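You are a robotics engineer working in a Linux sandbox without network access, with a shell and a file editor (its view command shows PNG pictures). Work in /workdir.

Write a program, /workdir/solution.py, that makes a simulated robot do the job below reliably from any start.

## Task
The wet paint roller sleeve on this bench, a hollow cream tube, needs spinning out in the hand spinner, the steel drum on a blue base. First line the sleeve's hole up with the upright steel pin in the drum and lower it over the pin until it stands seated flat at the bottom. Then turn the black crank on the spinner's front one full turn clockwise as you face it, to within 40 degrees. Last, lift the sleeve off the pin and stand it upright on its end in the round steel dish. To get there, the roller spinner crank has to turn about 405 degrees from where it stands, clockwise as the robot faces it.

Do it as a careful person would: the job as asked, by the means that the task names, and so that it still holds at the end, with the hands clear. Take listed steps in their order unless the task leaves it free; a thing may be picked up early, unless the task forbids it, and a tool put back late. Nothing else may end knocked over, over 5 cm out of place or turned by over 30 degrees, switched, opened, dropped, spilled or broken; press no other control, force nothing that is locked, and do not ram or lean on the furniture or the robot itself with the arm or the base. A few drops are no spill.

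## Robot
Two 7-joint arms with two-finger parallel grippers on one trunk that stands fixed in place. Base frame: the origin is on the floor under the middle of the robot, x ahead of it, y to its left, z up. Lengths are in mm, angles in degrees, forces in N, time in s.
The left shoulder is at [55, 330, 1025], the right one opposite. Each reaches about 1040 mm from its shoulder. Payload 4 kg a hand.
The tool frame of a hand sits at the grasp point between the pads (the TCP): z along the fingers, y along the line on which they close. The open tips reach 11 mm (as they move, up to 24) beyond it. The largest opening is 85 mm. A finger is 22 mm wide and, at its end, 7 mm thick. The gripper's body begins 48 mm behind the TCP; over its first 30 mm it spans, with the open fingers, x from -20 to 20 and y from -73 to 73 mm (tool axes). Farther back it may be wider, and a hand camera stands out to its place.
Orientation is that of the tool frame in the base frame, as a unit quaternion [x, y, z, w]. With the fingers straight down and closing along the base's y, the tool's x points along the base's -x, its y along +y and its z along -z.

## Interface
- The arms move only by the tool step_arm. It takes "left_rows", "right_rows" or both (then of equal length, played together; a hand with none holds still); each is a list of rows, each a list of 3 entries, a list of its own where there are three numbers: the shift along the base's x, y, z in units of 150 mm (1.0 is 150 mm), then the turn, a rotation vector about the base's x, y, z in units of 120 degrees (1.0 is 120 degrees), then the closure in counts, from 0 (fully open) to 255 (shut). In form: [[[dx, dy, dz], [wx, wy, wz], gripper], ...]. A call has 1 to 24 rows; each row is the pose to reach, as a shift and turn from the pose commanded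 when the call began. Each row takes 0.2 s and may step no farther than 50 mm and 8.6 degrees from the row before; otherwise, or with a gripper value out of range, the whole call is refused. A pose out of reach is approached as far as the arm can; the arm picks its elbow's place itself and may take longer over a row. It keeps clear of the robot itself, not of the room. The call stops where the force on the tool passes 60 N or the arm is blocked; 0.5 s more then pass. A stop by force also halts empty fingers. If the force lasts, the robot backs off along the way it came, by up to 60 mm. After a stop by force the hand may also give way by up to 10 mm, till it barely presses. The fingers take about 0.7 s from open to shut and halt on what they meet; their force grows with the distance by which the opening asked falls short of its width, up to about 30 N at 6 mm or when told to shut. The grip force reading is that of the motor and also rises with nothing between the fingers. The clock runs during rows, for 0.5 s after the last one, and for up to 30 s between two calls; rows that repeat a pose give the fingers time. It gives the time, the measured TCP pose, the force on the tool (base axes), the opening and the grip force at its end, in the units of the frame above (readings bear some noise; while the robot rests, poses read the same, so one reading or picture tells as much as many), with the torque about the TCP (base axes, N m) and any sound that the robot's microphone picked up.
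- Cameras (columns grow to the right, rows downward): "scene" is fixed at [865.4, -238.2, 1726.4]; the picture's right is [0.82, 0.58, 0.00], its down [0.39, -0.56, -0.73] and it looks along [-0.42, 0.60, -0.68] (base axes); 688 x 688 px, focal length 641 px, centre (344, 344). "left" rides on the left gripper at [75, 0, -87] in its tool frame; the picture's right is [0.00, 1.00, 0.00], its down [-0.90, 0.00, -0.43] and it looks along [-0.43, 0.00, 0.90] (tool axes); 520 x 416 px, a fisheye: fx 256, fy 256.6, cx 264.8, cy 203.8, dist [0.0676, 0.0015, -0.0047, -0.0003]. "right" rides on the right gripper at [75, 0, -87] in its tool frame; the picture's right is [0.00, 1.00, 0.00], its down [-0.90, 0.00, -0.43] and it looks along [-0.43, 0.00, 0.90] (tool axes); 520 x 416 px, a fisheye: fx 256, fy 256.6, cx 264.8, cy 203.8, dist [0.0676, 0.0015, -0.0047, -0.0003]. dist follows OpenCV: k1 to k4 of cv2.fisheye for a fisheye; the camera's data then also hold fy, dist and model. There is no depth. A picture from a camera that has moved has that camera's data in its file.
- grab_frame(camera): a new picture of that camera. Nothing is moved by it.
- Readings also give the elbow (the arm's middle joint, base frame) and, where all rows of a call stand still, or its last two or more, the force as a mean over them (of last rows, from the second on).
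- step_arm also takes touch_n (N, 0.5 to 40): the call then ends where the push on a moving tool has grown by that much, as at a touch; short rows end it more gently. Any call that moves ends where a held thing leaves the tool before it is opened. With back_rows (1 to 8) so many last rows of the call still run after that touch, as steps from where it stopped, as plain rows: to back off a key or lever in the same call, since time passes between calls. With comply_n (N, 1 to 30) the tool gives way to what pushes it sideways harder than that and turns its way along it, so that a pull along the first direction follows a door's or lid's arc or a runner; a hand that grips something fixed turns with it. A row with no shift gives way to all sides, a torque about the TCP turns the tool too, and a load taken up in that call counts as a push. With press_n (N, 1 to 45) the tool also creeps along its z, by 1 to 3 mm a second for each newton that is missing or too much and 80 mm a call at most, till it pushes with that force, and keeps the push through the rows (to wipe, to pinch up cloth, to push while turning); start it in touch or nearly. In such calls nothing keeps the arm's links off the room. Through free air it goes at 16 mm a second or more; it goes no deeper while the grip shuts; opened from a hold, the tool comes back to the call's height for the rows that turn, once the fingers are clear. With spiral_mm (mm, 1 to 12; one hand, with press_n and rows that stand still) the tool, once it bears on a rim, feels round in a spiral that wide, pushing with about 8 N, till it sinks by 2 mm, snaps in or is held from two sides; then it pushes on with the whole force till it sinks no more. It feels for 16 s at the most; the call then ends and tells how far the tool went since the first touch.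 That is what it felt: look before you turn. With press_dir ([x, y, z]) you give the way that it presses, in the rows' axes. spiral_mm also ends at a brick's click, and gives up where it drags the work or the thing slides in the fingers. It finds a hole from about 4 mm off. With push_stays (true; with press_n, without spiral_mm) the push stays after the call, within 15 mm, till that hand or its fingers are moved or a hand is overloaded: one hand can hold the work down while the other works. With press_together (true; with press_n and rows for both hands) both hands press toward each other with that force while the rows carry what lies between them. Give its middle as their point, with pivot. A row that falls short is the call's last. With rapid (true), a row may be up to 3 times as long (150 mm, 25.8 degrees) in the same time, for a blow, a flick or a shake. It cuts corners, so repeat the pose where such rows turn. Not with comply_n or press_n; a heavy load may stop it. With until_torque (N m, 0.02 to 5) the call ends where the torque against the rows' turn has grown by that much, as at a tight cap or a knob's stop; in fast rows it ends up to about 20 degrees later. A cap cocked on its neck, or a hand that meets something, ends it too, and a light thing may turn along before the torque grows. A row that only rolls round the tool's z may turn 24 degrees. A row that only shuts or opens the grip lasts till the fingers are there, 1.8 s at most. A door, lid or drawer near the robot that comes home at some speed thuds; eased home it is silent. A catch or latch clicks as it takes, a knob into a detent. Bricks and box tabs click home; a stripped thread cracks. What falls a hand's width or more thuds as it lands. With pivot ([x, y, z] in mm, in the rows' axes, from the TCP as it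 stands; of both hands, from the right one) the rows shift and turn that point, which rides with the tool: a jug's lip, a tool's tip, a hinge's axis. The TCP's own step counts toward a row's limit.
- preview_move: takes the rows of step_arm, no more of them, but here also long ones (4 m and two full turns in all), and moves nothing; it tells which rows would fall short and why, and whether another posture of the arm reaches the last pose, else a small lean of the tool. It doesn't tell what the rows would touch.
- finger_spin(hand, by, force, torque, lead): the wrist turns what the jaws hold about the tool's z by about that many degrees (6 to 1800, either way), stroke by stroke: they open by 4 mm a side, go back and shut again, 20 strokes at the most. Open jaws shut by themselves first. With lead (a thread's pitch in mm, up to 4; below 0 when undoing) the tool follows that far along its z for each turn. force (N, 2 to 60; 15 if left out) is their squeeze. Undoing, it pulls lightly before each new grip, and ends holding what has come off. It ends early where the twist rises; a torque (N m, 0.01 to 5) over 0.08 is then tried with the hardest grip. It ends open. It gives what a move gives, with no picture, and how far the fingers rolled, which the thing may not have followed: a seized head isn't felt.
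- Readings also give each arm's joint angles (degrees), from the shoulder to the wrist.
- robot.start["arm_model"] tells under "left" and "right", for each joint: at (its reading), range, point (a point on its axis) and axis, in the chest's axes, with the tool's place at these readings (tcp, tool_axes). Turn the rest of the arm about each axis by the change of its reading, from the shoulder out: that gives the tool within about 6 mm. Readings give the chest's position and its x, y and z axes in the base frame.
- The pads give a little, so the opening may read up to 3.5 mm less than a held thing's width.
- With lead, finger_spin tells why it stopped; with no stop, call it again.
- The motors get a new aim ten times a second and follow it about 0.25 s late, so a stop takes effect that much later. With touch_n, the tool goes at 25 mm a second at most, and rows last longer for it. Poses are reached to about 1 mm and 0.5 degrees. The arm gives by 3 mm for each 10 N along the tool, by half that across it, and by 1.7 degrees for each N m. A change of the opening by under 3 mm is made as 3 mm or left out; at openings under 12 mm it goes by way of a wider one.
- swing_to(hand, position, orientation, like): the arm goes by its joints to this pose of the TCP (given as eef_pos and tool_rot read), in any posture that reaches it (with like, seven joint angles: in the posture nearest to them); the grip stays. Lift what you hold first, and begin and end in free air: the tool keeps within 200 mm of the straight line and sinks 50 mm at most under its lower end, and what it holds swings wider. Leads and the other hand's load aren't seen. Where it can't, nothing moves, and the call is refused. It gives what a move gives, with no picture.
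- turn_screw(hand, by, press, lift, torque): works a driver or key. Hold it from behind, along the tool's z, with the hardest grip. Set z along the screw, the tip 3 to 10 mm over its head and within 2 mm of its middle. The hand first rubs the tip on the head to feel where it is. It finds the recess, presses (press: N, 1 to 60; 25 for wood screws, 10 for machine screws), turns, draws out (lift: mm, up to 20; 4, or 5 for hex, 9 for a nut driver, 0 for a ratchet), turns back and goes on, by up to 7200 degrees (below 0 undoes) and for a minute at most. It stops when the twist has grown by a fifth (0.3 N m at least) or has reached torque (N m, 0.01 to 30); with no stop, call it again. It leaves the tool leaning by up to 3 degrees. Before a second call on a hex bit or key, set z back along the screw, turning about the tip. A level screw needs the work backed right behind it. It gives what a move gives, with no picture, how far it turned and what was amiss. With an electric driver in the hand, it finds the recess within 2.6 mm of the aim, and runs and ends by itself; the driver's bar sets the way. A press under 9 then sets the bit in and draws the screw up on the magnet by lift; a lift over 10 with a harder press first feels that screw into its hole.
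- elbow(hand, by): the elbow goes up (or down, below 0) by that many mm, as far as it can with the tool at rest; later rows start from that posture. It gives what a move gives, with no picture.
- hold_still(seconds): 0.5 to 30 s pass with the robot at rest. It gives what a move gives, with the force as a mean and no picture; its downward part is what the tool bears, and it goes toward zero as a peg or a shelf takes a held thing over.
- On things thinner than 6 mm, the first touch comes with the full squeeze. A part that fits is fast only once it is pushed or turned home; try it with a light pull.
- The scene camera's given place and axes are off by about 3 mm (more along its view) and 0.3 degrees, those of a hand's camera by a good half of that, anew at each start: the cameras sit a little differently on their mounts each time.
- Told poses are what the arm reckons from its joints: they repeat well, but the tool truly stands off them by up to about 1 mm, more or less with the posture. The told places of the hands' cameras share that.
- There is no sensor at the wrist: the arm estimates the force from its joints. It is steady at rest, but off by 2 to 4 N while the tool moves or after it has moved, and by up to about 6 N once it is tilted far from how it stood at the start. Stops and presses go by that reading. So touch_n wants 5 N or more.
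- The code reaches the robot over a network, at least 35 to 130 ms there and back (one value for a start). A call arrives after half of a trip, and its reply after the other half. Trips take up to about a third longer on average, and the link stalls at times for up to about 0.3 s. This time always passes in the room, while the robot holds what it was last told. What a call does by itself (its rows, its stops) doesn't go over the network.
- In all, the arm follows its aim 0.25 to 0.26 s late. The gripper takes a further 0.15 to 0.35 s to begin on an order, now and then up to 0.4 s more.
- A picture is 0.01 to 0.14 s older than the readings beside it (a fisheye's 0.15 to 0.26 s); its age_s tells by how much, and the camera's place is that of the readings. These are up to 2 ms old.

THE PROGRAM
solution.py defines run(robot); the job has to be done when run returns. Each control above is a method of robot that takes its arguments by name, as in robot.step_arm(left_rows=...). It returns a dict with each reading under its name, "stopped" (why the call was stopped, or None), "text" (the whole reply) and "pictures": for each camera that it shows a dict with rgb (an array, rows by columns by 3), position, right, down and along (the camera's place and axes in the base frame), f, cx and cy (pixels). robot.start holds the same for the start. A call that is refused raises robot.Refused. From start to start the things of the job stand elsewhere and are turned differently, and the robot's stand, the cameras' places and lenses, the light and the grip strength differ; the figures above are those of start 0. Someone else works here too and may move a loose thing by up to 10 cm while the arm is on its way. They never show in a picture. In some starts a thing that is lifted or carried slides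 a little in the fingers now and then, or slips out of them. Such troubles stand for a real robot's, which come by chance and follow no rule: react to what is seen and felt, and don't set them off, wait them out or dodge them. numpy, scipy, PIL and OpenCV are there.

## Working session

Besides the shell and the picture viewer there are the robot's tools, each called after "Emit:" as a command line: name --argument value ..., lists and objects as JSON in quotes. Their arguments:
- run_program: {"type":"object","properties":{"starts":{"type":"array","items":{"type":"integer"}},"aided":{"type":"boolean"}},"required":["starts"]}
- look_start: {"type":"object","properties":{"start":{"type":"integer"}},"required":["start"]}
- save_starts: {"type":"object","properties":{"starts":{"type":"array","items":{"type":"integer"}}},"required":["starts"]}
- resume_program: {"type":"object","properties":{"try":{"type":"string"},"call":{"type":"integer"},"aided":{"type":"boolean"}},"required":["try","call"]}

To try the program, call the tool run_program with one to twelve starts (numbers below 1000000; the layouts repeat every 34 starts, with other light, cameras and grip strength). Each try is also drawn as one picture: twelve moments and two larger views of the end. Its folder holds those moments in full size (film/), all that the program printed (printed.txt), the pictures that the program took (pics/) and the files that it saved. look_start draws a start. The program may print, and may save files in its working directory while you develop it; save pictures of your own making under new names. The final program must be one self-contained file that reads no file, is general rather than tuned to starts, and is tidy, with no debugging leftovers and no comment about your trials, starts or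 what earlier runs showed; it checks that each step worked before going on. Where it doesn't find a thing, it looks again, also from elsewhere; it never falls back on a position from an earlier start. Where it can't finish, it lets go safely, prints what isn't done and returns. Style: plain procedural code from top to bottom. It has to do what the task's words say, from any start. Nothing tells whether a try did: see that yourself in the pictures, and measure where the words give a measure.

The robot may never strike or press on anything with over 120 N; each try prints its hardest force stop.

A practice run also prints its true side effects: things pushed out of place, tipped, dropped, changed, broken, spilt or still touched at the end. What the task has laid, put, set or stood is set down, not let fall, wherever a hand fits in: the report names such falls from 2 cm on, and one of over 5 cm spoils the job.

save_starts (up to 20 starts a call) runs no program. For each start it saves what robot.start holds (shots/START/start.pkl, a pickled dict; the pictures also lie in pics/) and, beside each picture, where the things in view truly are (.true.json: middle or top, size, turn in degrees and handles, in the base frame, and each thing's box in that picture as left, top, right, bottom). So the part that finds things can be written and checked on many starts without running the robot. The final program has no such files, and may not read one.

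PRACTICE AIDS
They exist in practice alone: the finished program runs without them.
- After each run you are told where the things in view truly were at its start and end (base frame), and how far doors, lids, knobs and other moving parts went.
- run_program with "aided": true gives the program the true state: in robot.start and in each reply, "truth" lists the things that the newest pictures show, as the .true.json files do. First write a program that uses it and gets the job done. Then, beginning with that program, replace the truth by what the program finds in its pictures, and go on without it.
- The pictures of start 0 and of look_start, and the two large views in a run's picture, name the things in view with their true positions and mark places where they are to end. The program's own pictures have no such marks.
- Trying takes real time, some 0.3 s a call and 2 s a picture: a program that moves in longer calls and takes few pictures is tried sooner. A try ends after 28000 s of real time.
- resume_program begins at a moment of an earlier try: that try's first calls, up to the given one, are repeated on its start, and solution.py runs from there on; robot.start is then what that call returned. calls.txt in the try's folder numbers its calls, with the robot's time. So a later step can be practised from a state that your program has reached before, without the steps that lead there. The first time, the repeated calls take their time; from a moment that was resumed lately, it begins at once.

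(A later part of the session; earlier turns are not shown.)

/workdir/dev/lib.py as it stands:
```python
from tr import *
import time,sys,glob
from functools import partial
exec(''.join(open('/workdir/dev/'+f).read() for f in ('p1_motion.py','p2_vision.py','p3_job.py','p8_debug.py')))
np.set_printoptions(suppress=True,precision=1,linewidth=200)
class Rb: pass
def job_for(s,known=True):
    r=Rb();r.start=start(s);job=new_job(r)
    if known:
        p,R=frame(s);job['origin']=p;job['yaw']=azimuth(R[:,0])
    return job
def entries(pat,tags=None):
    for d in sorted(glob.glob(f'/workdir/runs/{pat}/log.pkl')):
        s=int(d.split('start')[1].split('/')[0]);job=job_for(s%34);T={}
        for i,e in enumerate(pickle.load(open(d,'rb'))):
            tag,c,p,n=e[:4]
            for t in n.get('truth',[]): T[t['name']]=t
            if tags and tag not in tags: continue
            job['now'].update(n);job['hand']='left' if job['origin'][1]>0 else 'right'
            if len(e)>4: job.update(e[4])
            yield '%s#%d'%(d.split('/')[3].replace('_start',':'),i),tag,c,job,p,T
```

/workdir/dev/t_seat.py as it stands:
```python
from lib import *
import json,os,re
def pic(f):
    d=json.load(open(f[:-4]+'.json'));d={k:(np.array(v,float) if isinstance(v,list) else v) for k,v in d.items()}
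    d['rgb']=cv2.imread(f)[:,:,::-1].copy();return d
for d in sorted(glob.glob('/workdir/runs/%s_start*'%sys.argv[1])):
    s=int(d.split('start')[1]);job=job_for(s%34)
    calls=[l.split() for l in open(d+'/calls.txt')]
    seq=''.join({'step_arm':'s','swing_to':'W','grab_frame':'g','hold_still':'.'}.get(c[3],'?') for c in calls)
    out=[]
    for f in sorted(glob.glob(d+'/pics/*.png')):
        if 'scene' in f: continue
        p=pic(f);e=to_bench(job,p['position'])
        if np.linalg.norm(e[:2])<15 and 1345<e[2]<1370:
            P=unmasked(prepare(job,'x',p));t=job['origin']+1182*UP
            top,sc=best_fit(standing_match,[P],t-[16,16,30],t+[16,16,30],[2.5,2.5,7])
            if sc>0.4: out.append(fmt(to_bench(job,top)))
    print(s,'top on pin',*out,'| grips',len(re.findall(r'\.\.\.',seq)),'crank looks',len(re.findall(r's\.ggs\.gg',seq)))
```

Emit:
run_program --starts '[125,126,127,128,129,130,131,132,133,134,135]'

```text
start 125: the program ran to its end; ended at 161 s after 100 calls; force stops 0; side effects: none; picture: runs/033_start125/film.png
truly, at the start (base frame, mm): wet roller sleeve middle [515.0, -607.0, 970.0], turned 39.0 degrees; roller spinner spindle floor top [260.0, -699.0, 1002.0], turned -135.0 degrees; roller spinner crank middle [136.0, -608.0, 999.0], turned to -45.0 degrees (shut 0.0, open 360.0); steel parts dish middle [317.0, -366.0, 901.0], turned -105.0 degrees; paint shaker timer dial middle [444.0, -338.0, 1160.0], turned to 0.0 degrees (shut 0.0, open 240.0); paint shaker stop button middle [434.0, -363.0, 1070.0], slid to -0.0 (shut 0.0, open 4.0); paint shaker start button middle [469.0, -328.0, 1070.0], slid to -0.0 (shut 0.0, open 4.0); paint shaker door middle [596.0, -197.0, 1131.0], turned to 0.0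 degrees (shut 0.0, open 110.0); roller spinner spindle middle [260.0, -699.0, 1039.0], turned to -180.0 degrees (shut 0.0, open 360.0); sky blue paint can middle [543.0, -119.0, 941.0], turned -135.0 degrees; barn red paint can middle [451.0, -211.0, 941.0], turned -135.0 degrees; paint shaker handle middle [696.0, -347.0, 1341.0], turned to 0.0 degrees (shut 0.0, open 1440.0); paint shaker clamp plate middle [723.0, -320.0, 1177.0], slid to 0.0 (shut 0.0, open 50.0); paint shaker cradle middle [723.0, -320.0, 1084.0], slid to -0.0 (shut -12.0, open 12.0)
truly, at the end (base frame, mm): wet roller sleeve middle [320.0, -362.0, 984.0], turned 143.0 degrees; roller spinner spindle floor top [260.0, -699.0, 1002.0], turned -135.0 degrees; roller spinner crank middle [129.0, -614.0, 981.0], turned to 349.7 degrees (shut 0.0, open 360.0); steel parts dish middle [317.0, -366.0, 901.0], turned -105.0 degrees; paint shaker timer dial middle [444.0, -338.0, 1160.0], turned to 0.0 degrees (shut 0.0, open 240.0); paint shaker stop button middle [434.0, -363.0, 1070.0], slid to -0.0 (shut 0.0, open 4.0); paint shaker start button middle [469.0, -328.0, 1070.0], slid to -0.0 (shut 0.0, open 4.0); paint shaker door middle [596.0, -197.0, 1131.0], turned to 0.0 degrees (shut 0.0, open 110.0); barn red paint can middle [451.0, -211.0, 941.0], turned -135.0 degrees; roller spinner spindle middle [260.0, -699.0, 1039.0], turned to 1398.8 degrees (shut 0.0, open 360.0); paint shaker handle middle [696.0, -347.0, 1341.0], turned to 0.0 degrees (shut 0.0, open 1440.0); paint shaker clamp plate middle [723.0, -320.0, 1177.0], slid to 0.0 (shut 0.0, open 50.0); paint shaker cradle middle [723.0, -320.0, 1084.0], slid to -0.0 (shut -12.0, open 12.0); sky blue paint can middle [543.0, -119.0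, 941.0], turned -135.0 degrees
truly, parts that move: roller spinner crank turns from 0 (shut) to 360 (open) degrees: -45 at the start, -45.1 to 349.8 on the way, 349.7 at the end; paint shaker timer dial turns from 0 (shut) to 240 (open) degrees: 0 at the start, 0 to 0 on the way, 0 at the end; paint shaker stop button slides from 0 (shut) to 4 (open) mm: -0 at the start, -0 to -0 on the way, -0 at the end; paint shaker start button slides from 0 (shut) to 4 (open) mm: -0 at the start, -0 to -0 on the way, -0 at the end; paint shaker door turns from 0 (shut) to 110 (open) degrees: 0 at the start, 0 to 0 on the way, 0 at the end; roller spinner spindle turns from 0 (shut) to 360 (open) degrees: -180 at the start, -180.6 to 1399.1 on the way, 1398.8 at the end; paint shaker handle turns from 0 (shut) to 1440 (open) degrees: 0 at the start, 0 to 0 on the way, 0 at the end; paint shaker clamp plate slides from 0 (shut) to 50 (open) mm: 0 at the start, 0 to 0 on the way, 0 at the end
Done.

start 126: the program ran to its end; ended at 165 s after 112 calls; force stops 0; side effects: none; picture: runs/033_start126/film.png
truly, at the start (base frame, mm): wet roller sleeve middle [604.0, 16.0, 970.0], turned -40.0 degrees; roller spinner crank middle [526.0, -284.0, 999.0], turned to -45.0 degrees (shut 0.0, open 360.0); steel parts dish middle [469.0, 18.0, 901.0], turned -83.0 degrees; paint shaker timer dial middle [553.0, 125.0, 1160.0], turned to 0.0 degrees (shut 0.0, open 240.0); paint shaker stop button middle [563.0, 100.0, 1070.0], slid to -0.0 (shut 0.0, open 4.0); paint shaker start button middle [563.0, 150.0, 1070.0], slid to -0.0 (shut 0.0, open 4.0); barn red paint can middle [468.0, 220.0, 941.0], turned -90.0 degrees; paint shaker door middle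 [561.0, 332.0, 1131.0], turned to 0.0 degrees (shut 0.0, open 110.0); roller spinner spindle middle [678.0, -260.0, 1039.0], turned to -180.0 degrees (shut 0.0, open 360.0); paint shaker clamp plate middle [738.0, 335.0, 1177.0], slid to 0.0 (shut 0.0, open 50.0); sky blue paint can middle [468.0, 350.0, 941.0], turned -90.0 degrees; paint shaker cradle middle [738.0, 335.0, 1084.0], slid to -0.0 (shut -12.0, open 12.0)
truly, at the end (base frame, mm): wet roller sleeve middle [472.0, 15.0, 984.0], turned 111.0 degrees; roller spinner crank middle [526.0, -293.0, 979.0], turned to 353.8 degrees (shut 0.0, open 360.0); steel parts dish middle [469.0, 18.0, 901.0], turned -83.0 degrees; paint shaker timer dial middle [553.0, 125.0, 1160.0], turned to 0.0 degrees (shut 0.0, open 240.0); paint shaker stop button middle [563.0, 100.0, 1070.0], slid to -0.0 (shut 0.0, open 4.0); paint shaker start button middle [563.0, 150.0, 1070.0], slid to -0.0 (shut 0.0, open 4.0); paint shaker door middle [561.0, 332.0, 1131.0], turned to 0.0 degrees (shut 0.0, open 110.0); barn red paint can middle [468.0, 220.0, 941.0], turned -90.0 degrees; sky blue paint can middle [468.0, 350.0, 941.0], turned -90.0 degrees; roller spinner spindle middle [678.0, -260.0, 1039.0], turned to 1415.2 degrees (shut 0.0, open 360.0); paint shaker clamp plate middle [738.0, 335.0, 1177.0], slid to 0.0 (shut 0.0, open 50.0); paint shaker cradle middle [738.0, 335.0, 1084.0], slid to -0.0 (shut -12.0, open 12.0)
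truly, parts that move: roller spinner crank turns from 0 (shut) to 360 (open) degrees: -45 at the start, -45 to 353.8 on the way, 353.8 at the end; paint shaker timer dial turns from 0 (shut) to 240 (open) degrees: 0 at the start, 0 to 0 on the way, 0 at the end; paint shaker stop button slides from 0 (shut) to 4 (open) mm: -0 at the start, -0 to -0 on the way, -0 at the end; paint shaker start button slides from 0 (shut) to 4 (open) mm: -0 at the start, -0 to -0 on the way, -0 at the end; paint shaker door turns from 0 (shut) to 110 (open) degrees: 0 at the start, 0 to 0 on the way, 0 at the end; roller spinner spindle turns from 0 (shut) to 360 (open) degrees: -180 at the start, -180 to 1415.2 on the way, 1415.2 at the end; paint shaker clamp plate slides from 0 (shut) to 50 (open) mm: 0 at the start, 0 to 0 on the way, 0 at the end; paint shaker cradle slides from -12 (shut) to 12 (open) mm: -0 at the start, -0 to -0 on the way, -0 at the end
Done.

start 127: the program ran to its end; ended at 152 s after 100 calls; force stops 0; side effects: none; picture: runs/033_start127/film.png
truly, at the start (base frame, mm): wet roller sleeve middle [756.0, -44.0, 970.0], turned 76.0 degrees; roller spinner spindle floor top [678.0, -260.0, 1002.0], turned -90.0 degrees; roller spinner crank middle [526.0, -284.0, 999.0], turned to -45.0 degrees (shut 0.0, open 360.0); steel parts dish middle [515.0, -35.0, 901.0], turned 15.0 degrees; paint shaker door middle [561.0, 332.0, 1131.0], turned to 0.0 degrees (shut 0.0, open 110.0); sky blue paint can middle [468.0, 350.0, 941.0], turned -90.0 degrees; white base cup middle [498.0, 620.0, 925.0], turned 0.0 degrees; roller spinner spindle middle [678.0, -260.0, 1039.0], turned to -180.0 degrees (shut 0.0, open 360.0); barn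 red paint can middle [468.0, 220.0, 941.0], turned -90.0 degrees; paint shaker timer dial middle [553.0, 125.0, 1160.0], turned to 0.0 degrees (shut 0.0, open 240.0); paint shaker start button middle [563.0, 150.0, 1070.0], slid to -0.0 (shut 0.0, open 4.0); paint shaker cradle middle [738.0, 335.0, 1084.0], slid to -0.0 (shut -12.0, open 12.0); measuring cup middle [478.0, 740.0, 920.0], turned 0.0 degrees; paint shaker handle middle [738.0, 297.0, 1341.0], turned to 0.0 degrees (shut 0.0, open 1440.0); paint shaker stop button middle [563.0, 100.0, 1070.0], slid to -0.0 (shut 0.0, open 4.0)
truly, at the end (base frame, mm): wet roller sleeve middle [517.0, -35.0, 984.0], turned -174.0 degrees; roller spinner spindle floor top [678.0, -260.0, 1002.0], turned -90.0 degrees; roller spinner crank middle [526.0, -293.0, 979.0], turned to 353.1 degrees (shut 0.0, open 360.0); steel parts dish middle [515.0, -35.0, 901.0], turned 15.0 degrees; paint shaker timer dial middle [553.0, 125.0, 1160.0], turned to 0.0 degrees (shut 0.0, open 240.0); paint shaker stop button middle [563.0, 100.0, 1070.0], slid to -0.0 (shut 0.0, open 4.0); paint shaker door middle [561.0, 332.0, 1131.0], turned to 0.0 degrees (shut 0.0, open 110.0); paint shaker start button middle [563.0, 150.0, 1070.0], slid to -0.0 (shut 0.0, open 4.0); sky blue paint can middle [468.0, 350.0, 941.0], turned -90.0 degrees; roller spinner spindle middle [678.0, -260.0, 1039.0], turned to 1412.5 degrees (shut 0.0, open 360.0); white base cup middle [498.0, 620.0, 925.0], turned 0.0 degrees; barn red paint can middle [468.0, 220.0, 941.0], turned -90.0 degrees; paint shaker cradle middle [738.0, 335.0, 1084.0], slid to -0.0 (shut -12.0, open 12.0); paint shaker handle middle [738.0, 297.0, 1341.0], turned to 0.0 degrees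 (shut 0.0, open 1440.0); measuring cup middle [478.0, 740.0, 920.0], turned 0.0 degrees
truly, parts that move: roller spinner crank turns from 0 (shut) to 360 (open) degrees: -45 at the start, -45 to 353.1 on the way, 353.1 at the end; paint shaker door turns from 0 (shut) to 110 (open) degrees: 0 at the start, 0 to 0 on the way, 0 at the end; roller spinner spindle turns from 0 (shut) to 360 (open) degrees: -180 at the start, -180 to 1412.5 on the way, 1412.5 at the end; paint shaker timer dial turns from 0 (shut) to 240 (open) degrees: 0 at the start, 0 to 0 on the way, 0 at the end; paint shaker start button slides from 0 (shut) to 4 (open) mm: -0 at the start, -0 to -0 on the way, -0 at the end; paint shaker cradle slides from -12 (shut) to 12 (open) mm: -0 at the start, -0 to -0 on the way, -0 at the end; paint shaker handle turns from 0 (shut) to 1440 (open) degrees: 0 at the start, 0 to 0 on the way, 0 at the end; paint shaker stop button slides from 0 (shut) to 4 (open) mm: -0 at the start, -0 to -0 on the way, -0 at the end
Done.

start 128: the program ran to its end; ended at 153 s after 107 calls; force stops 0; side effects: none; picture: runs/033_start128/film.png
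truly, at the start (base frame, mm): wet roller sleeve middle [483.0, 701.0, 970.0], turned 159.0 degrees; roller spinner spindle floor top [593.0, 437.0, 1002.0], turned -45.0 degrees; roller spinner crank middle [502.0, 313.0, 999.0], turned to -45.0 degrees (shut 0.0, open 360.0); steel parts dish middle [334.0, 482.0, 901.0], turned 130.0 degrees; paint shaker door middle [91.0, 773.0, 1131.0], turned to 0.0 degrees (shut 0.0, open 110.0); paint shaker timer dial middle [232.0, 621.0, 1160.0], turned to 0.0 degrees (shut 0.0, open 240.0); paint shaker start button middle [222.0, 646.0, 1070.0], slid to -0.0 (shut 0.0, open 4.0); paint shaker stop button middle [257.0, 610.0, 1070.0], slid to -0.0 (shut 0.0, open 4.0); paint shaker clamp plate middle [214.0, 900.0, 1177.0], slid to 0.0 (shut 0.0, open 50.0); sky blue paint can middle [13.0, 720.0, 941.0], turned -45.0 degrees; barn red paint can middle [105.0, 628.0, 941.0], turned -45.0 degrees; paint shaker handle middle [241.0, 873.0, 1341.0], turned to 0.0 degrees (shut 0.0, open 1440.0); paint shaker cradle middle [214.0, 900.0, 1084.0], slid to -0.0 (shut -12.0, open 12.0); white base cup middle [-157.0, 932.0, 925.0], turned 45.0 degrees
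truly, at the end (base frame, mm): wet roller sleeve middle [334.0, 483.0, 984.0], turned -98.0 degrees; roller spinner spindle floor top [593.0, 437.0, 1002.0], turned -45.0 degrees; roller spinner crank middle [508.0, 306.0, 980.0], turned to 352.2 degrees (shut 0.0, open 360.0); steel parts dish middle [334.0, 482.0, 901.0], turned 130.0 degrees; paint shaker timer dial middle [232.0, 621.0, 1160.0], turned to 0.0 degrees (shut 0.0, open 240.0); paint shaker stop button middle [257.0, 610.0, 1070.0], slid to -0.0 (shut 0.0, open 4.0); paint shaker start button middle [222.0, 646.0, 1070.0], slid to -0.0 (shut 0.0, open 4.0); roller spinner spindle middle [593.0, 437.0, 1039.0], turned to 1408.8 degrees (shut 0.0, open 360.0); paint shaker door middle [91.0, 773.0, 1131.0], turned to 0.0 degrees (shut 0.0, open 110.0); barn red paint can middle [105.0, 628.0, 941.0], turned -45.0 degrees; paint shaker handle middle [241.0, 873.0, 1341.0], turned to 0.0 degrees (shut 0.0, open 1440.0)
truly, parts that move: roller spinner crank turns from 0 (shut) to 360 (open) degrees: -45 at the start, -45 to 352.2 on the way, 352.2 at the end; paint shaker door turns from 0 (shut) to 110 (open) degrees: 0 at the start, 0 to 0 on the way, 0 at the end; paint shaker timer dial turns from 0 (shut) to 240 (open) degrees: 0 at the start, 0 to 0 on the way, 0 at the end; paint shaker start button slides from 0 (shut) to 4 (open) mm: -0 at the start, -0 to -0 on the way, -0 at the end; paint shaker stop button slides from 0 (shut) to 4 (open) mm: -0 at the start, -0 to -0 on the way, -0 at the end; paint shaker clamp plate slides from 0 (shut) to 50 (open) mm: 0 at the start, 0 to 0 on the way, 0 at the end; paint shaker handle turns from 0 (shut) to 1440 (open) degrees: 0 at the start, 0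 to 0 on the way, 0 at the end; paint shaker cradle slides from -12 (shut) to 12 (open) mm: -0 at the start, -0 to -0 on the way, -0 at the end
Done.

start 129: the program ran to its end; ended at 354 s after 202 calls; force stops 0; side effects: none; picture: runs/033_start129/film.png
truly, at the start (base frame, mm): wet roller sleeve middle [25.0, 828.0, 970.0], turned 160.0 degrees; roller spinner spindle floor top [260.0, 728.0, 1002.0], turned 0.0 degrees; roller spinner crank middle [283.0, 576.0, 999.0], turned to -45.0 degrees (shut 0.0, open 360.0); steel parts dish middle [26.0, 570.0, 901.0], turned -91.0 degrees; paint shaker stop button middle [-100.0, 613.0, 1070.0], slid to -0.0 (shut 0.0, open 4.0); roller spinner spindle middle [260.0, 728.0, 1039.0], turned to -180.0 degrees (shut 0.0, open 360.0); paint shaker start button middle [-150.0, 613.0, 1070.0], slid to -0.0 (shut 0.0, open 4.0); paint shaker door middle [-332.0, 611.0, 1131.0], turned to 0.0 degrees (shut 0.0, open 110.0); paint shaker clamp plate middle [-335.0, 788.0, 1177.0], slid to 0.0 (shut 0.0, open 50.0); barn red paint can middle [-220.0, 518.0, 941.0], turned 0.0 degrees; paint shaker plug middle [-10.0, 1101.0, 1140.0], turned 0.0 degrees; paint shaker cradle middle [-335.0, 788.0, 1084.0], slid to -0.0 (shut -12.0, open 12.0)
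truly, at the end (base frame, mm): wet roller sleeve middle [27.0, 572.0, 984.0], turned 67.0 degrees; roller spinner spindle floor top [260.0, 728.0, 1002.0], turned 0.0 degrees; roller spinner crank middle [293.0, 576.0, 981.0], turned to 350.4 degrees (shut 0.0, open 360.0); steel parts dish middle [26.0, 570.0, 901.0], turned -92.0 degrees; paint shaker timer dial middle [-125.0, 603.0, 1160.0], turned to 0.0 degrees (shut 0.0, open 240.0); paint shaker stop button middle [-100.0, 613.0, 1070.0], slid to -0.0 (shut 0.0, open 4.0); paint shaker start button middle [-150.0, 613.0, 1070.0], slid to -0.0 (shut 0.0, open 4.0); roller spinner spindle middle [260.0, 728.0, 1039.0], turned to 1401.4 degrees (shut 0.0, open 360.0); paint shaker door middle [-332.0, 611.0, 1131.0], turned to 0.0 degrees (shut 0.0, open 110.0); barn red paint can middle [-220.0, 518.0, 941.0], turned 0.0 degrees; paint shaker clamp plate middle [-335.0, 788.0, 1177.0], slid to 0.0 (shut 0.0, open 50.0); paint shaker cradle middle [-335.0, 788.0, 1084.0], slid to -0.0 (shut -12.0, open 12.0)
truly, parts that move: roller spinner crank turns from 0 (shut) to 360 (open) degrees: -45 at the start, -45.2 to 350.4 on the way, 350.4 at the end; paint shaker stop button slides from 0 (shut) to 4 (open) mm: -0 at the start, -0 to -0 on the way, -0 at the end; roller spinner spindle turns from 0 (shut) to 360 (open) degrees: -180 at the start, -180.7 to 1401.5 on the way, 1401.4 at the end; paint shaker start button slides from 0 (shut) to 4 (open) mm: -0 at the start, -0 to -0 on the way, -0 at the end; paint shaker door turns from 0 (shut) to 110 (open) degrees: 0 at the start, 0 to 0 on the way, 0 at the end; paint shaker clamp plate slides from 0 (shut) to 50 (open) mm: 0 at the start, 0 to 0 on the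 way, 0 at the end; paint shaker cradle slides from -12 (shut) to 12 (open) mm: -0 at the start, -0 to -0 on the way, -0 at the end; paint shaker timer dial turns from 0 (shut) to 240 (open) degrees: 0 at the start, 0 to 0 on the way, 0 at the end
Done.

start 130: the program ran to its end; ended at 146 s after 98 calls; force stops 0; side effects: none; picture: runs/033_start130/film.png
truly, at the start (base frame, mm): wet roller sleeve middle [654.0, -7.0, 970.0], turned -171.0 degrees; roller spinner spindle floor top [678.0, -260.0, 1002.0], turned -90.0 degrees; roller spinner crank middle [526.0, -284.0, 999.0], turned to -45.0 degrees (shut 0.0, open 360.0); steel parts dish middle [502.0, -19.0, 901.0], turned 18.0 degrees; paint shaker timer dial middle [553.0, 125.0, 1160.0], turned to 0.0 degrees (shut 0.0, open 240.0); paint shaker stop button middle [563.0, 100.0, 1070.0], slid to -0.0 (shut 0.0, open 4.0); paint shaker start button middle [563.0, 150.0, 1070.0], slid to -0.0 (shut 0.0, open 4.0); barn red paint can middle [468.0, 220.0, 941.0], turned -90.0 degrees; paint shaker door middle [561.0, 332.0, 1131.0], turned to 0.0 degrees (shut 0.0, open 110.0); roller spinner spindle middle [678.0, -260.0, 1039.0], turned to -180.0 degrees (shut 0.0, open 360.0); paint shaker handle middle [738.0, 297.0, 1341.0], turned to 0.0 degrees (shut 0.0, open 1440.0); paint shaker clamp plate middle [738.0, 335.0, 1177.0], slid to 0.0 (shut 0.0, open 50.0); sky blue paint can middle [468.0, 350.0, 941.0], turned -90.0 degrees
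truly, at the end (base frame, mm): wet roller sleeve middle [502.0, -20.0, 984.0], turned -92.0 degrees; roller spinner spindle floor top [678.0, -260.0, 1002.0], turned -90.0 degrees; roller spinner crank middle [526.0, -293.0, 980.0], turned to 351.3 degrees (shut 0.0, open 360.0); steel parts dish middle [502.0, -19.0, 901.0], turned 19.0 degrees; paint shaker timer dial middle [553.0, 125.0, 1160.0], turned to 0.0 degrees (shut 0.0, open 240.0); paint shaker stop button middle [563.0, 100.0, 1070.0], slid to -0.0 (shut 0.0, open 4.0); paint shaker start button middle [563.0, 150.0, 1070.0], slid to -0.0 (shut 0.0, open 4.0); paint shaker door middle [561.0, 332.0, 1131.0], turned to 0.0 degrees (shut 0.0, open 110.0); barn red paint can middle [468.0, 220.0, 941.0], turned -90.0 degrees; sky blue paint can middle [468.0, 350.0, 941.0], turned -90.0 degrees; roller spinner spindle middle [678.0, -260.0, 1039.0], turned to 1405.1 degrees (shut 0.0, open 360.0); paint shaker handle middle [738.0, 297.0, 1341.0], turned to 0.0 degrees (shut 0.0, open 1440.0); paint shaker clamp plate middle [738.0, 335.0, 1177.0], slid to 0.0 (shut 0.0, open 50.0)
truly, parts that move: roller spinner crank turns from 0 (shut) to 360 (open) degrees: -45 at the start, -45 to 351.3 on the way, 351.3 at the end; paint shaker timer dial turns from 0 (shut) to 240 (open) degrees: 0 at the start, 0 to 0 on the way, 0 at the end; paint shaker stop button slides from 0 (shut) to 4 (open) mm: -0 at the start, -0 to -0 on the way, -0 at the end; paint shaker start button slides from 0 (shut) to 4 (open) mm: -0 at the start, -0 to -0 on the way, -0 at the end; paint shaker door turns from 0 (shut) to 110 (open) degrees: 0 at the start, 0 to 0 on the way, 0 at the end; roller spinner spindle turns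 from 0 (shut) to 360 (open) degrees: -180 at the start, -180 to 1405.1 on the way, 1405.1 at the end; paint shaker handle turns from 0 (shut) to 1440 (open) degrees: 0 at the start, 0 to 0 on the way, 0 at the end; paint shaker clamp plate slides from 0 (shut) to 50 (open) mm: 0 at the start, 0 to 0 on the way, 0 at the end
Done.

start 131: the program ran to its end; ended at 159 s after 102 calls; force stops 0; side effects: none; picture: runs/033_start131/film.png
truly, at the start (base frame, mm): wet roller sleeve middle [470.0, -674.0, 970.0], turned 89.0 degrees; roller spinner crank middle [136.0, -608.0, 999.0], turned to -45.0 degrees (shut 0.0, open 360.0); steel parts dish middle [383.0, -536.0, 901.0], turned 127.0 degrees; paint shaker timer dial middle [444.0, -338.0, 1160.0], turned to 0.0 degrees (shut 0.0, open 240.0); paint shaker stop button middle [434.0, -363.0, 1070.0], slid to -0.0 (shut 0.0, open 4.0); paint shaker start button middle [469.0, -328.0, 1070.0], slid to -0.0 (shut 0.0, open 4.0); paint shaker door middle [596.0, -197.0, 1131.0], turned to 0.0 degrees (shut 0.0, open 110.0); barn red paint can middle [451.0, -211.0, 941.0], turned -135.0 degrees; sky blue paint can middle [543.0, -119.0, 941.0], turned -135.0 degrees; roller spinner spindle middle [260.0, -699.0, 1039.0], turned to -180.0 degrees (shut 0.0, open 360.0); paint shaker clamp plate middle [723.0, -320.0, 1177.0], slid to 0.0 (shut 0.0, open 50.0); paint shaker cradle middle [723.0, -320.0, 1084.0], slid to -0.0 (shut -12.0, open 12.0)
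truly, at the end (base frame, mm): wet roller sleeve middle [383.0, -536.0, 984.0], turned -122.0 degrees; roller spinner spindle floor top [260.0, -699.0, 1002.0], turned -135.0 degrees; roller spinner crank middle [129.0, -614.0, 980.0], turned to 351.4 degrees (shut 0.0, open 360.0); steel parts dish middle [383.0, -536.0, 901.0], turned 127.0 degrees; paint shaker timer dial middle [444.0, -338.0, 1160.0], turned to 0.0 degrees (shut 0.0, open 240.0); paint shaker stop button middle [434.0, -363.0, 1070.0], slid to -0.0 (shut 0.0, open 4.0); paint shaker start button middle [469.0, -328.0, 1070.0], slid to -0.0 (shut 0.0, open 4.0); roller spinner spindle middle [260.0, -699.0, 1039.0], turned to 1405.6 degrees (shut 0.0, open 360.0); paint shaker clamp plate middle [723.0, -320.0, 1177.0], slid to 0.0 (shut 0.0, open 50.0); paint shaker plug middle [715.0, -772.0, 1140.0], turned -135.0 degrees; paint shaker door middle [596.0, -197.0, 1131.0], turned to 0.0 degrees (shut 0.0, open 110.0); paint shaker cradle middle [723.0, -320.0, 1084.0], slid to -0.0 (shut -12.0, open 12.0); barn red paint can middle [451.0, -211.0, 941.0], turned -135.0 degrees
truly, parts that move: roller spinner crank turns from 0 (shut) to 360 (open) degrees: -45 at the start, -45 to 351.8 on the way, 351.4 at the end; paint shaker timer dial turns from 0 (shut) to 240 (open) degrees: 0 at the start, 0 to 0 on the way, 0 at the end; paint shaker stop button slides from 0 (shut) to 4 (open) mm: -0 at the start, -0 to -0 on the way, -0 at the end; paint shaker start button slides from 0 (shut) to 4 (open) mm: -0 at the start, -0 to -0 on the way, -0 at the end; paint shaker door turns from 0 (shut) to 110 (open) degrees: 0 at the start, 0 to 0 on the way, 0 at the end; roller spinner spindle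 turns from 0 (shut) to 360 (open) degrees: -180 at the start, -180 to 1407.3 on the way, 1405.6 at the end; paint shaker clamp plate slides from 0 (shut) to 50 (open) mm: 0 at the start, 0 to 0 on the way, 0 at the end; paint shaker cradle slides from -12 (shut) to 12 (open) mm: -0 at the start, -0 to -0 on the way, -0 at the end
Done.

start 132: the program ran to its end; ended at 151 s after 98 calls; force stops 0; side effects: none; picture: runs/033_start132/film.png
truly, at the start (base frame, mm): wet roller sleeve middle [538.0, -726.0, 970.0], turned 66.0 degrees; roller spinner spindle floor top [296.0, -663.0, 1002.0], turned -135.0 degrees; roller spinner crank middle [171.0, -572.0, 999.0], turned to -45.0 degrees (shut 0.0, open 360.0); steel parts dish middle [349.0, -423.0, 901.0], turned -154.0 degrees; roller spinner spindle middle [296.0, -663.0, 1039.0], turned to -180.0 degrees (shut 0.0, open 360.0); paint shaker timer dial middle [480.0, -302.0, 1160.0], turned to 0.0 degrees (shut 0.0, open 240.0); paint shaker door middle [631.0, -162.0, 1131.0], turned to 0.0 degrees (shut 0.0, open 110.0); paint shaker start button middle [504.0, -292.0, 1070.0], slid to -0.0 (shut 0.0, open 4.0); paint shaker stop button middle [469.0, -327.0, 1070.0], slid to -0.0 (shut 0.0, open 4.0); barn red paint can middle [487.0, -175.0, 941.0], turned -135.0 degrees; sky blue paint can middle [578.0, -83.0, 941.0], turned -135.0 degrees; paint shaker clamp plate middle [759.0, -285.0, 1177.0], slid to 0.0 (shut 0.0, open 50.0)
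truly, at the end (base frame, mm): wet roller sleeve middle [349.0, -427.0, 984.0], turned -39.0 degrees; roller spinner spindle floor top [296.0, -663.0, 1002.0], turned -135.0 degrees; roller spinner crank middle [165.0, -579.0, 980.0], turned to 351.3 degrees (shut 0.0, open 360.0); steel parts dish middle [349.0, -423.0, 901.0], turned -154.0 degrees; paint shaker timer dial middle [480.0, -302.0, 1160.0], turned to 0.0 degrees (shut 0.0, open 240.0); paint shaker stop button middle [469.0, -327.0, 1070.0], slid to -0.0 (shut 0.0, open 4.0); paint shaker start button middle [504.0, -292.0, 1070.0], slid to -0.0 (shut 0.0, open 4.0); roller spinner spindle middle [296.0, -663.0, 1039.0], turned to 1405.1 degrees (shut 0.0, open 360.0); paint shaker door middle [631.0, -162.0, 1131.0], turned to 0.0 degrees (shut 0.0, open 110.0); barn red paint can middle [487.0, -175.0, 941.0], turned -135.0 degrees; paint shaker clamp plate middle [759.0, -285.0, 1177.0], slid to 0.0 (shut 0.0, open 50.0)
truly, parts that move: roller spinner crank turns from 0 (shut) to 360 (open) degrees: -45 at the start, -45 to 351.3 on the way, 351.3 at the end; roller spinner spindle turns from 0 (shut) to 360 (open) degrees: -180 at the start, -180 to 1405.1 on the way, 1405.1 at the end; paint shaker timer dial turns from 0 (shut) to 240 (open) degrees: 0 at the start, 0 to 0 on the way, 0 at the end; paint shaker door turns from 0 (shut) to 110 (open) degrees: 0 at the start, 0 to 0 on the way, 0 at the end; paint shaker start button slides from 0 (shut) to 4 (open) mm: -0 at the start, -0 to -0 on the way, -0 at the end; paint shaker stop button slides from 0 (shut) to 4 (open) mm: -0 at the start, -0 to -0 on the way, -0 at the end; paint shaker clamp plate slides from 0 (shut) to 50 (open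) mm: 0 at the start, 0 to 0 on the way, 0 at the end; paint shaker cradle slides from -12 (shut) to 12 (open) mm: -0 at the start, -0 to -0 on the way, -0 at the end
Done.

start 133: the program ran to its end; ended at 154 s after 100 calls; force stops 0; side effects: none; picture: runs/033_start133/film.png
truly, at the start (base frame, mm): wet roller sleeve middle [757.0, 619.0, 970.0], turned -146.0 degrees; roller spinner spindle floor top [663.0, 437.0, 1002.0], turned -45.0 degrees; roller spinner crank middle [572.0, 313.0, 999.0], turned to -45.0 degrees (shut 0.0, open 360.0); steel parts dish middle [338.0, 445.0, 901.0], turned -41.0 degrees; paint shaker timer dial middle [303.0, 621.0, 1160.0], turned to 0.0 degrees (shut 0.0, open 240.0); paint shaker stop button middle [328.0, 610.0, 1070.0], slid to -0.0 (shut 0.0, open 4.0); paint shaker start button middle [292.0, 646.0, 1070.0], slid to -0.0 (shut 0.0, open 4.0); roller spinner spindle middle [663.0, 437.0, 1039.0], turned to -180.0 degrees (shut 0.0, open 360.0); barn red paint can middle [175.0, 628.0, 941.0], turned -45.0 degrees
truly, at the end (base frame, mm): wet roller sleeve middle [337.0, 446.0, 984.0], turned 49.0 degrees; roller spinner spindle floor top [663.0, 437.0, 1002.0], turned -45.0 degrees; roller spinner crank middle [579.0, 306.0, 978.0], turned to 354.3 degrees (shut 0.0, open 360.0); steel parts dish middle [338.0, 445.0, 901.0], turned -41.0 degrees; paint shaker timer dial middle [303.0, 621.0, 1160.0], turned to 0.0 degrees (shut 0.0, open 240.0); paint shaker stop button middle [328.0, 610.0, 1070.0], slid to -0.0 (shut 0.0, open 4.0); paint shaker start button middle [292.0, 646.0, 1070.0], slid to -0.0 (shut 0.0, open 4.0); roller spinner spindle middle [663.0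, 437.0, 1039.0], turned to 1417.2 degrees (shut 0.0, open 360.0); barn red paint can middle [175.0, 628.0, 941.0], turned -45.0 degrees; paint shaker door middle [162.0, 773.0, 1131.0], turned to 0.0 degrees (shut 0.0, open 110.0); paint shaker handle middle [312.0, 873.0, 1341.0], turned to 0.0 degrees (shut 0.0, open 1440.0)
truly, parts that move: roller spinner crank turns from 0 (shut) to 360 (open) degrees: -45 at the start, -45 to 354.3 on the way, 354.3 at the end; paint shaker timer dial turns from 0 (shut) to 240 (open) degrees: 0 at the start, 0 to 0 on the way, 0 at the end; paint shaker stop button slides from 0 (shut) to 4 (open) mm: -0 at the start, -0 to -0 on the way, -0 at the end; paint shaker start button slides from 0 (shut) to 4 (open) mm: -0 at the start, -0 to -0 on the way, -0 at the end; roller spinner spindle turns from 0 (shut) to 360 (open) degrees: -180 at the start, -180 to 1417.2 on the way, 1417.2 at the end; paint shaker door turns from 0 (shut) to 110 (open) degrees: 0 at the start, 0 to 0 on the way, 0 at the end; paint shaker handle turns from 0 (shut) to 1440 (open) degrees: 0 at the start, 0 to 0 on the way, 0 at the end
Done.

start 134: the program ran to its end; ended at 153 s after 101 calls; force stops 0; side effects: none; picture: runs/033_start134/film.png
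truly, at the start (base frame, mm): wet roller sleeve middle [566.0, -725.0, 970.0], turned 151.0 degrees; roller spinner spindle floor top [296.0, -663.0, 1002.0], turned -135.0 degrees; roller spinner crank middle [171.0, -572.0, 999.0], turned to -45.0 degrees (shut 0.0, open 360.0); steel parts dish middle [353.0, -408.0, 901.0], turned 60.0 degrees; roller spinner spindle middle [296.0, -663.0, 1039.0], turned to -180.0 degrees (shut 0.0, open 360.0); paint shaker door middle [631.0, -162.0, 1131.0], turned to 0.0 degrees (shut 0.0, open 110.0); paint shaker timer dial middle [479.0, -303.0, 1160.0], turned to 0.0 degrees (shut 0.0, open 240.0); barn red paint can middle [486.0, -175.0, 941.0], turned -135.0 degrees; paint shaker start button middle [504.0, -292.0, 1070.0], slid to -0.0 (shut 0.0, open 4.0); sky blue paint can middle [578.0, -83.0, 941.0], turned -135.0 degrees; paint shaker stop button middle [469.0, -328.0, 1070.0], slid to -0.0 (shut 0.0, open 4.0)
truly, at the end (base frame, mm): wet roller sleeve middle [352.0, -413.0, 984.0], turned 95.0 degrees; roller spinner spindle floor top [296.0, -663.0, 1002.0], turned -135.0 degrees; roller spinner crank middle [164.0, -579.0, 979.0], turned to 353.3 degrees (shut 0.0, open 360.0); steel parts dish middle [353.0, -408.0, 901.0], turned 60.0 degrees; paint shaker timer dial middle [479.0, -303.0, 1160.0], turned to 0.0 degrees (shut 0.0, open 240.0); paint shaker stop button middle [469.0, -328.0, 1070.0], slid to -0.0 (shut 0.0, open 4.0); paint shaker start button middle [504.0, -292.0, 1070.0], slid to -0.0 (shut 0.0, open 4.0); roller spinner spindle middle [296.0, -663.0, 1039.0], turned to 1413.2 degrees (shut 0.0, open 360.0); paint shaker door middle [631.0, -162.0, 1131.0], turned to 0.0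 degrees (shut 0.0, open 110.0); barn red paint can middle [486.0, -175.0, 941.0], turned -135.0 degrees; paint shaker clamp plate middle [759.0, -285.0, 1177.0], slid to 0.0 (shut 0.0, open 50.0); paint shaker cradle middle [759.0, -285.0, 1084.0], slid to -0.0 (shut -12.0, open 12.0)
truly, parts that move: roller spinner crank turns from 0 (shut) to 360 (open) degrees: -45 at the start, -45 to 353.3 on the way, 353.3 at the end; roller spinner spindle turns from 0 (shut) to 360 (open) degrees: -180 at the start, -180 to 1413.2 on the way, 1413.2 at the end; paint shaker door turns from 0 (shut) to 110 (open) degrees: 0 at the start, 0 to 0 on the way, 0 at the end; paint shaker timer dial turns from 0 (shut) to 240 (open) degrees: 0 at the start, 0 to 0 on the way, 0 at the end; paint shaker start button slides from 0 (shut) to 4 (open) mm: -0 at the start, -0 to -0 on the way, -0 at the end; paint shaker stop button slides from 0 (shut) to 4 (open) mm: -0 at the start, -0 to -0 on the way, -0 at the end; paint shaker cradle slides from -12 (shut) to 12 (open) mm: -0 at the start, -0 to -0 on the way, -0 at the end; paint shaker clamp plate slides from 0 (shut) to 50 (open) mm: 0 at the start, 0 to 0 on the way, 0 at the end
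Done.

start 135: the program ran to its end; ended at 154 s after 100 calls; force stops 0; side effects: none; picture: runs/033_start135/film.png
truly, at the start (base frame, mm): wet roller sleeve middle [674.0, -98.0, 970.0], turned -134.0 degrees; roller spinner spindle floor top [678.0, -260.0, 1002.0], turned -90.0 degrees; roller spinner crank middle [526.0, -284.0, 999.0], turned to -45.0 degrees (shut 0.0, open 360.0); steel parts dish middle [516.0, -7.0, 901.0], turned 169.0 degrees; paint shaker timer dial middle [553.0, 125.0, 1160.0], turned to 0.0 degrees (shut 0.0, open 240.0); paint shaker stop button middle [563.0, 100.0, 1070.0], slid to -0.0 (shut 0.0, open 4.0); paint shaker start button middle [563.0, 150.0, 1070.0], slid to -0.0 (shut 0.0, open 4.0); barn red paint can middle [468.0, 220.0, 941.0], turned -90.0 degrees; roller spinner spindle middle [678.0, -260.0, 1039.0], turned to -180.0 degrees (shut 0.0, open 360.0); paint shaker door middle [561.0, 332.0, 1131.0], turned to 0.0 degrees (shut 0.0, open 110.0)
truly, at the end (base frame, mm): wet roller sleeve middle [517.0, -8.0, 984.0], turned 106.0 degrees; roller spinner spindle floor top [678.0, -260.0, 1002.0], turned -90.0 degrees; roller spinner crank middle [526.0, -293.0, 981.0], turned to 350.1 degrees (shut 0.0, open 360.0); steel parts dish middle [516.0, -7.0, 901.0], turned 169.0 degrees; paint shaker timer dial middle [553.0, 125.0, 1160.0], turned to 0.0 degrees (shut 0.0, open 240.0); paint shaker stop button middle [563.0, 100.0, 1070.0], slid to -0.0 (shut 0.0, open 4.0); paint shaker start button middle [563.0, 150.0, 1070.0], slid to -0.0 (shut 0.0, open 4.0); paint shaker door middle [561.0, 332.0, 1131.0], turned to 0.0 degrees (shut 0.0, open 110.0); barn red paint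 can middle [468.0, 220.0, 941.0], turned -90.0 degrees; roller spinner spindle middle [678.0, -260.0, 1039.0], turned to 1400.6 degrees (shut 0.0, open 360.0); sky blue paint can middle [468.0, 350.0, 941.0], turned -90.0 degrees; paint shaker clamp plate middle [738.0, 335.0, 1177.0], slid to 0.0 (shut 0.0, open 50.0); paint shaker cradle middle [738.0, 335.0, 1084.0], slid to -0.0 (shut -12.0, open 12.0)
truly, parts that move: roller spinner crank turns from 0 (shut) to 360 (open) degrees: -45 at the start, -45 to 351.3 on the way, 350.1 at the end; paint shaker timer dial turns from 0 (shut) to 240 (open) degrees: 0 at the start, 0 to 0 on the way, 0 at the end; paint shaker stop button slides from 0 (shut) to 4 (open) mm: -0 at the start, -0 to -0 on the way, -0 at the end; paint shaker start button slides from 0 (shut) to 4 (open) mm: -0 at the start, -0 to -0 on the way, -0 at the end; roller spinner spindle turns from 0 (shut) to 360 (open) degrees: -180 at the start, -180 to 1405.4 on the way, 1400.6 at the end; paint shaker door turns from 0 (shut) to 110 (open) degrees: 0 at the start, 0 to 0 on the way, 0 at the end; paint shaker clamp plate slides from 0 (shut) to 50 (open) mm: 0 at the start, 0 to 0 on the way, 0 at the end; paint shaker cradle slides from -12 (shut) to 12 (open) mm: -0 at the start, -0 to -0 on the way, -0 at the end
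Done.
```

```bash
cd /workdir/dev; python3 t_seat.py 033; cd ../runs; for d in 032_start* 033_start*; do n=$(wc -l < $d/calls.txt); [ $n -gt 107 ] && { echo $d; awk '{c=$4; k=(c=="step_arm")?"s":(c=="swing_to")?"W":(c=="grab_frame")?"g":(c=="hold_still")?".":"?"; printf "%s",k} END{print ""}' $d/calls.txt; }; done; cmp /workdir/solution.py /workdir/dev/final_v1.py
```

```text
125 top on pin [0.7 0.5 1180.6] [2.9 -2.1 1179.5] | grips 2 crank looks 2
126 top on pin [-2.2 -3.5 1187.0] [0.1 -3.0 1188.3] | grips 2 crank looks 3
127 top on pin [-0.1 0.2 1185.0] [0.4 -0.4 1185.2] | grips 2 crank looks 2
128 top on pin [-1.7 0.6 1183.1] [-0.1 1.3 1183.3] | grips 2 crank looks 2
129 top on pin [-0.9 1.7 1181.5] [2.3 1.9 1181.7] | grips 4 crank looks 2
130 top on pin [-2.5 -1.7 1182.8] [0.5 -3.4 1182.6] | grips 2 crank looks 2
131 top on pin [-2.9 3.3 1189.0] [-1.9 1.0 1188.1] | grips 2 crank looks 2
132 top on pin [-1.1 0.8 1182.2] [2.2 -2.1 1182.9] | grips 2 crank looks 2
133 top on pin [-0.2 1.2 1185.9] [-1.5 0.0 1186.3] | grips 2 crank looks 2
134 top on pin [-1.4 1.7 1186.9] [3.8 0.1 1187.0] | grips 2 crank looks 2
135 top on pin [-2.4 -1.7 1187.8] [1.0 -0.5 1187.6] | grips 2 crank looks 2
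032_start118
ssWs.gs.g.gW.gss.gss...s.gs.gss.gs.gs.gssss.gWWs.ggs.ggssssssss.ggs.gg.ggW.gss.gss...s.gs.gs.gs.g.gs.gss.g.ggs
032_start119
ssWs.gs.g.gW.gss.gss...s.gss.gs.gsssssssss.gWWs.ggs.ggssssssss.ggs.gg.ggW.gss.gss...s.gs.gs.gg.ggW.gss.gss...s.gs.gs.gs.g.gs.gss.g.ggs
032_start122
ssWs.gs.g.gW.gss.gss...s.gs.gsssssss.gWs.ggs.ggssssssss.ggs.gg.ggW.gss.gss...s.gs.gs.gg.ggW.gss.gss...s.gs.gs.g.gs.gss.g.ggs
032_start123
ssWs.gs.g.gWW.gss.gss...s.gs.gs.gs.gs.gssss.gWWs.ggs.ggssssssss.ggs.gg.ggWW.gss.gss...s.gs.gs.gs.g.gs.gss.g.ggs
033_start126
ssWs.gs.g.gW.gss.gss...s.gs.gs.gssss.gWs.ggs.ggssssssss.ggs.ggssssss.ggs.gg.ggW.gss.gss...s.gs.gs.g.gs.gss.g.ggs
033_start129
ssWs.gs.g.gW.gss.gss...s.gs.gsss.gWs.ggs.ggssssssss.ggs.gg.ggW.gss.gss...s.gs.gs.gs.gs.gg.ggW.ggssss.gss.gs.gs.ggW.gg.ggW.ggssss.gs.gssss.gg.ggW.gss.gss...s.gs.gs.gg.ggW.gss.gss...s.gs.gs.g.gs.gss.g.ggs
```

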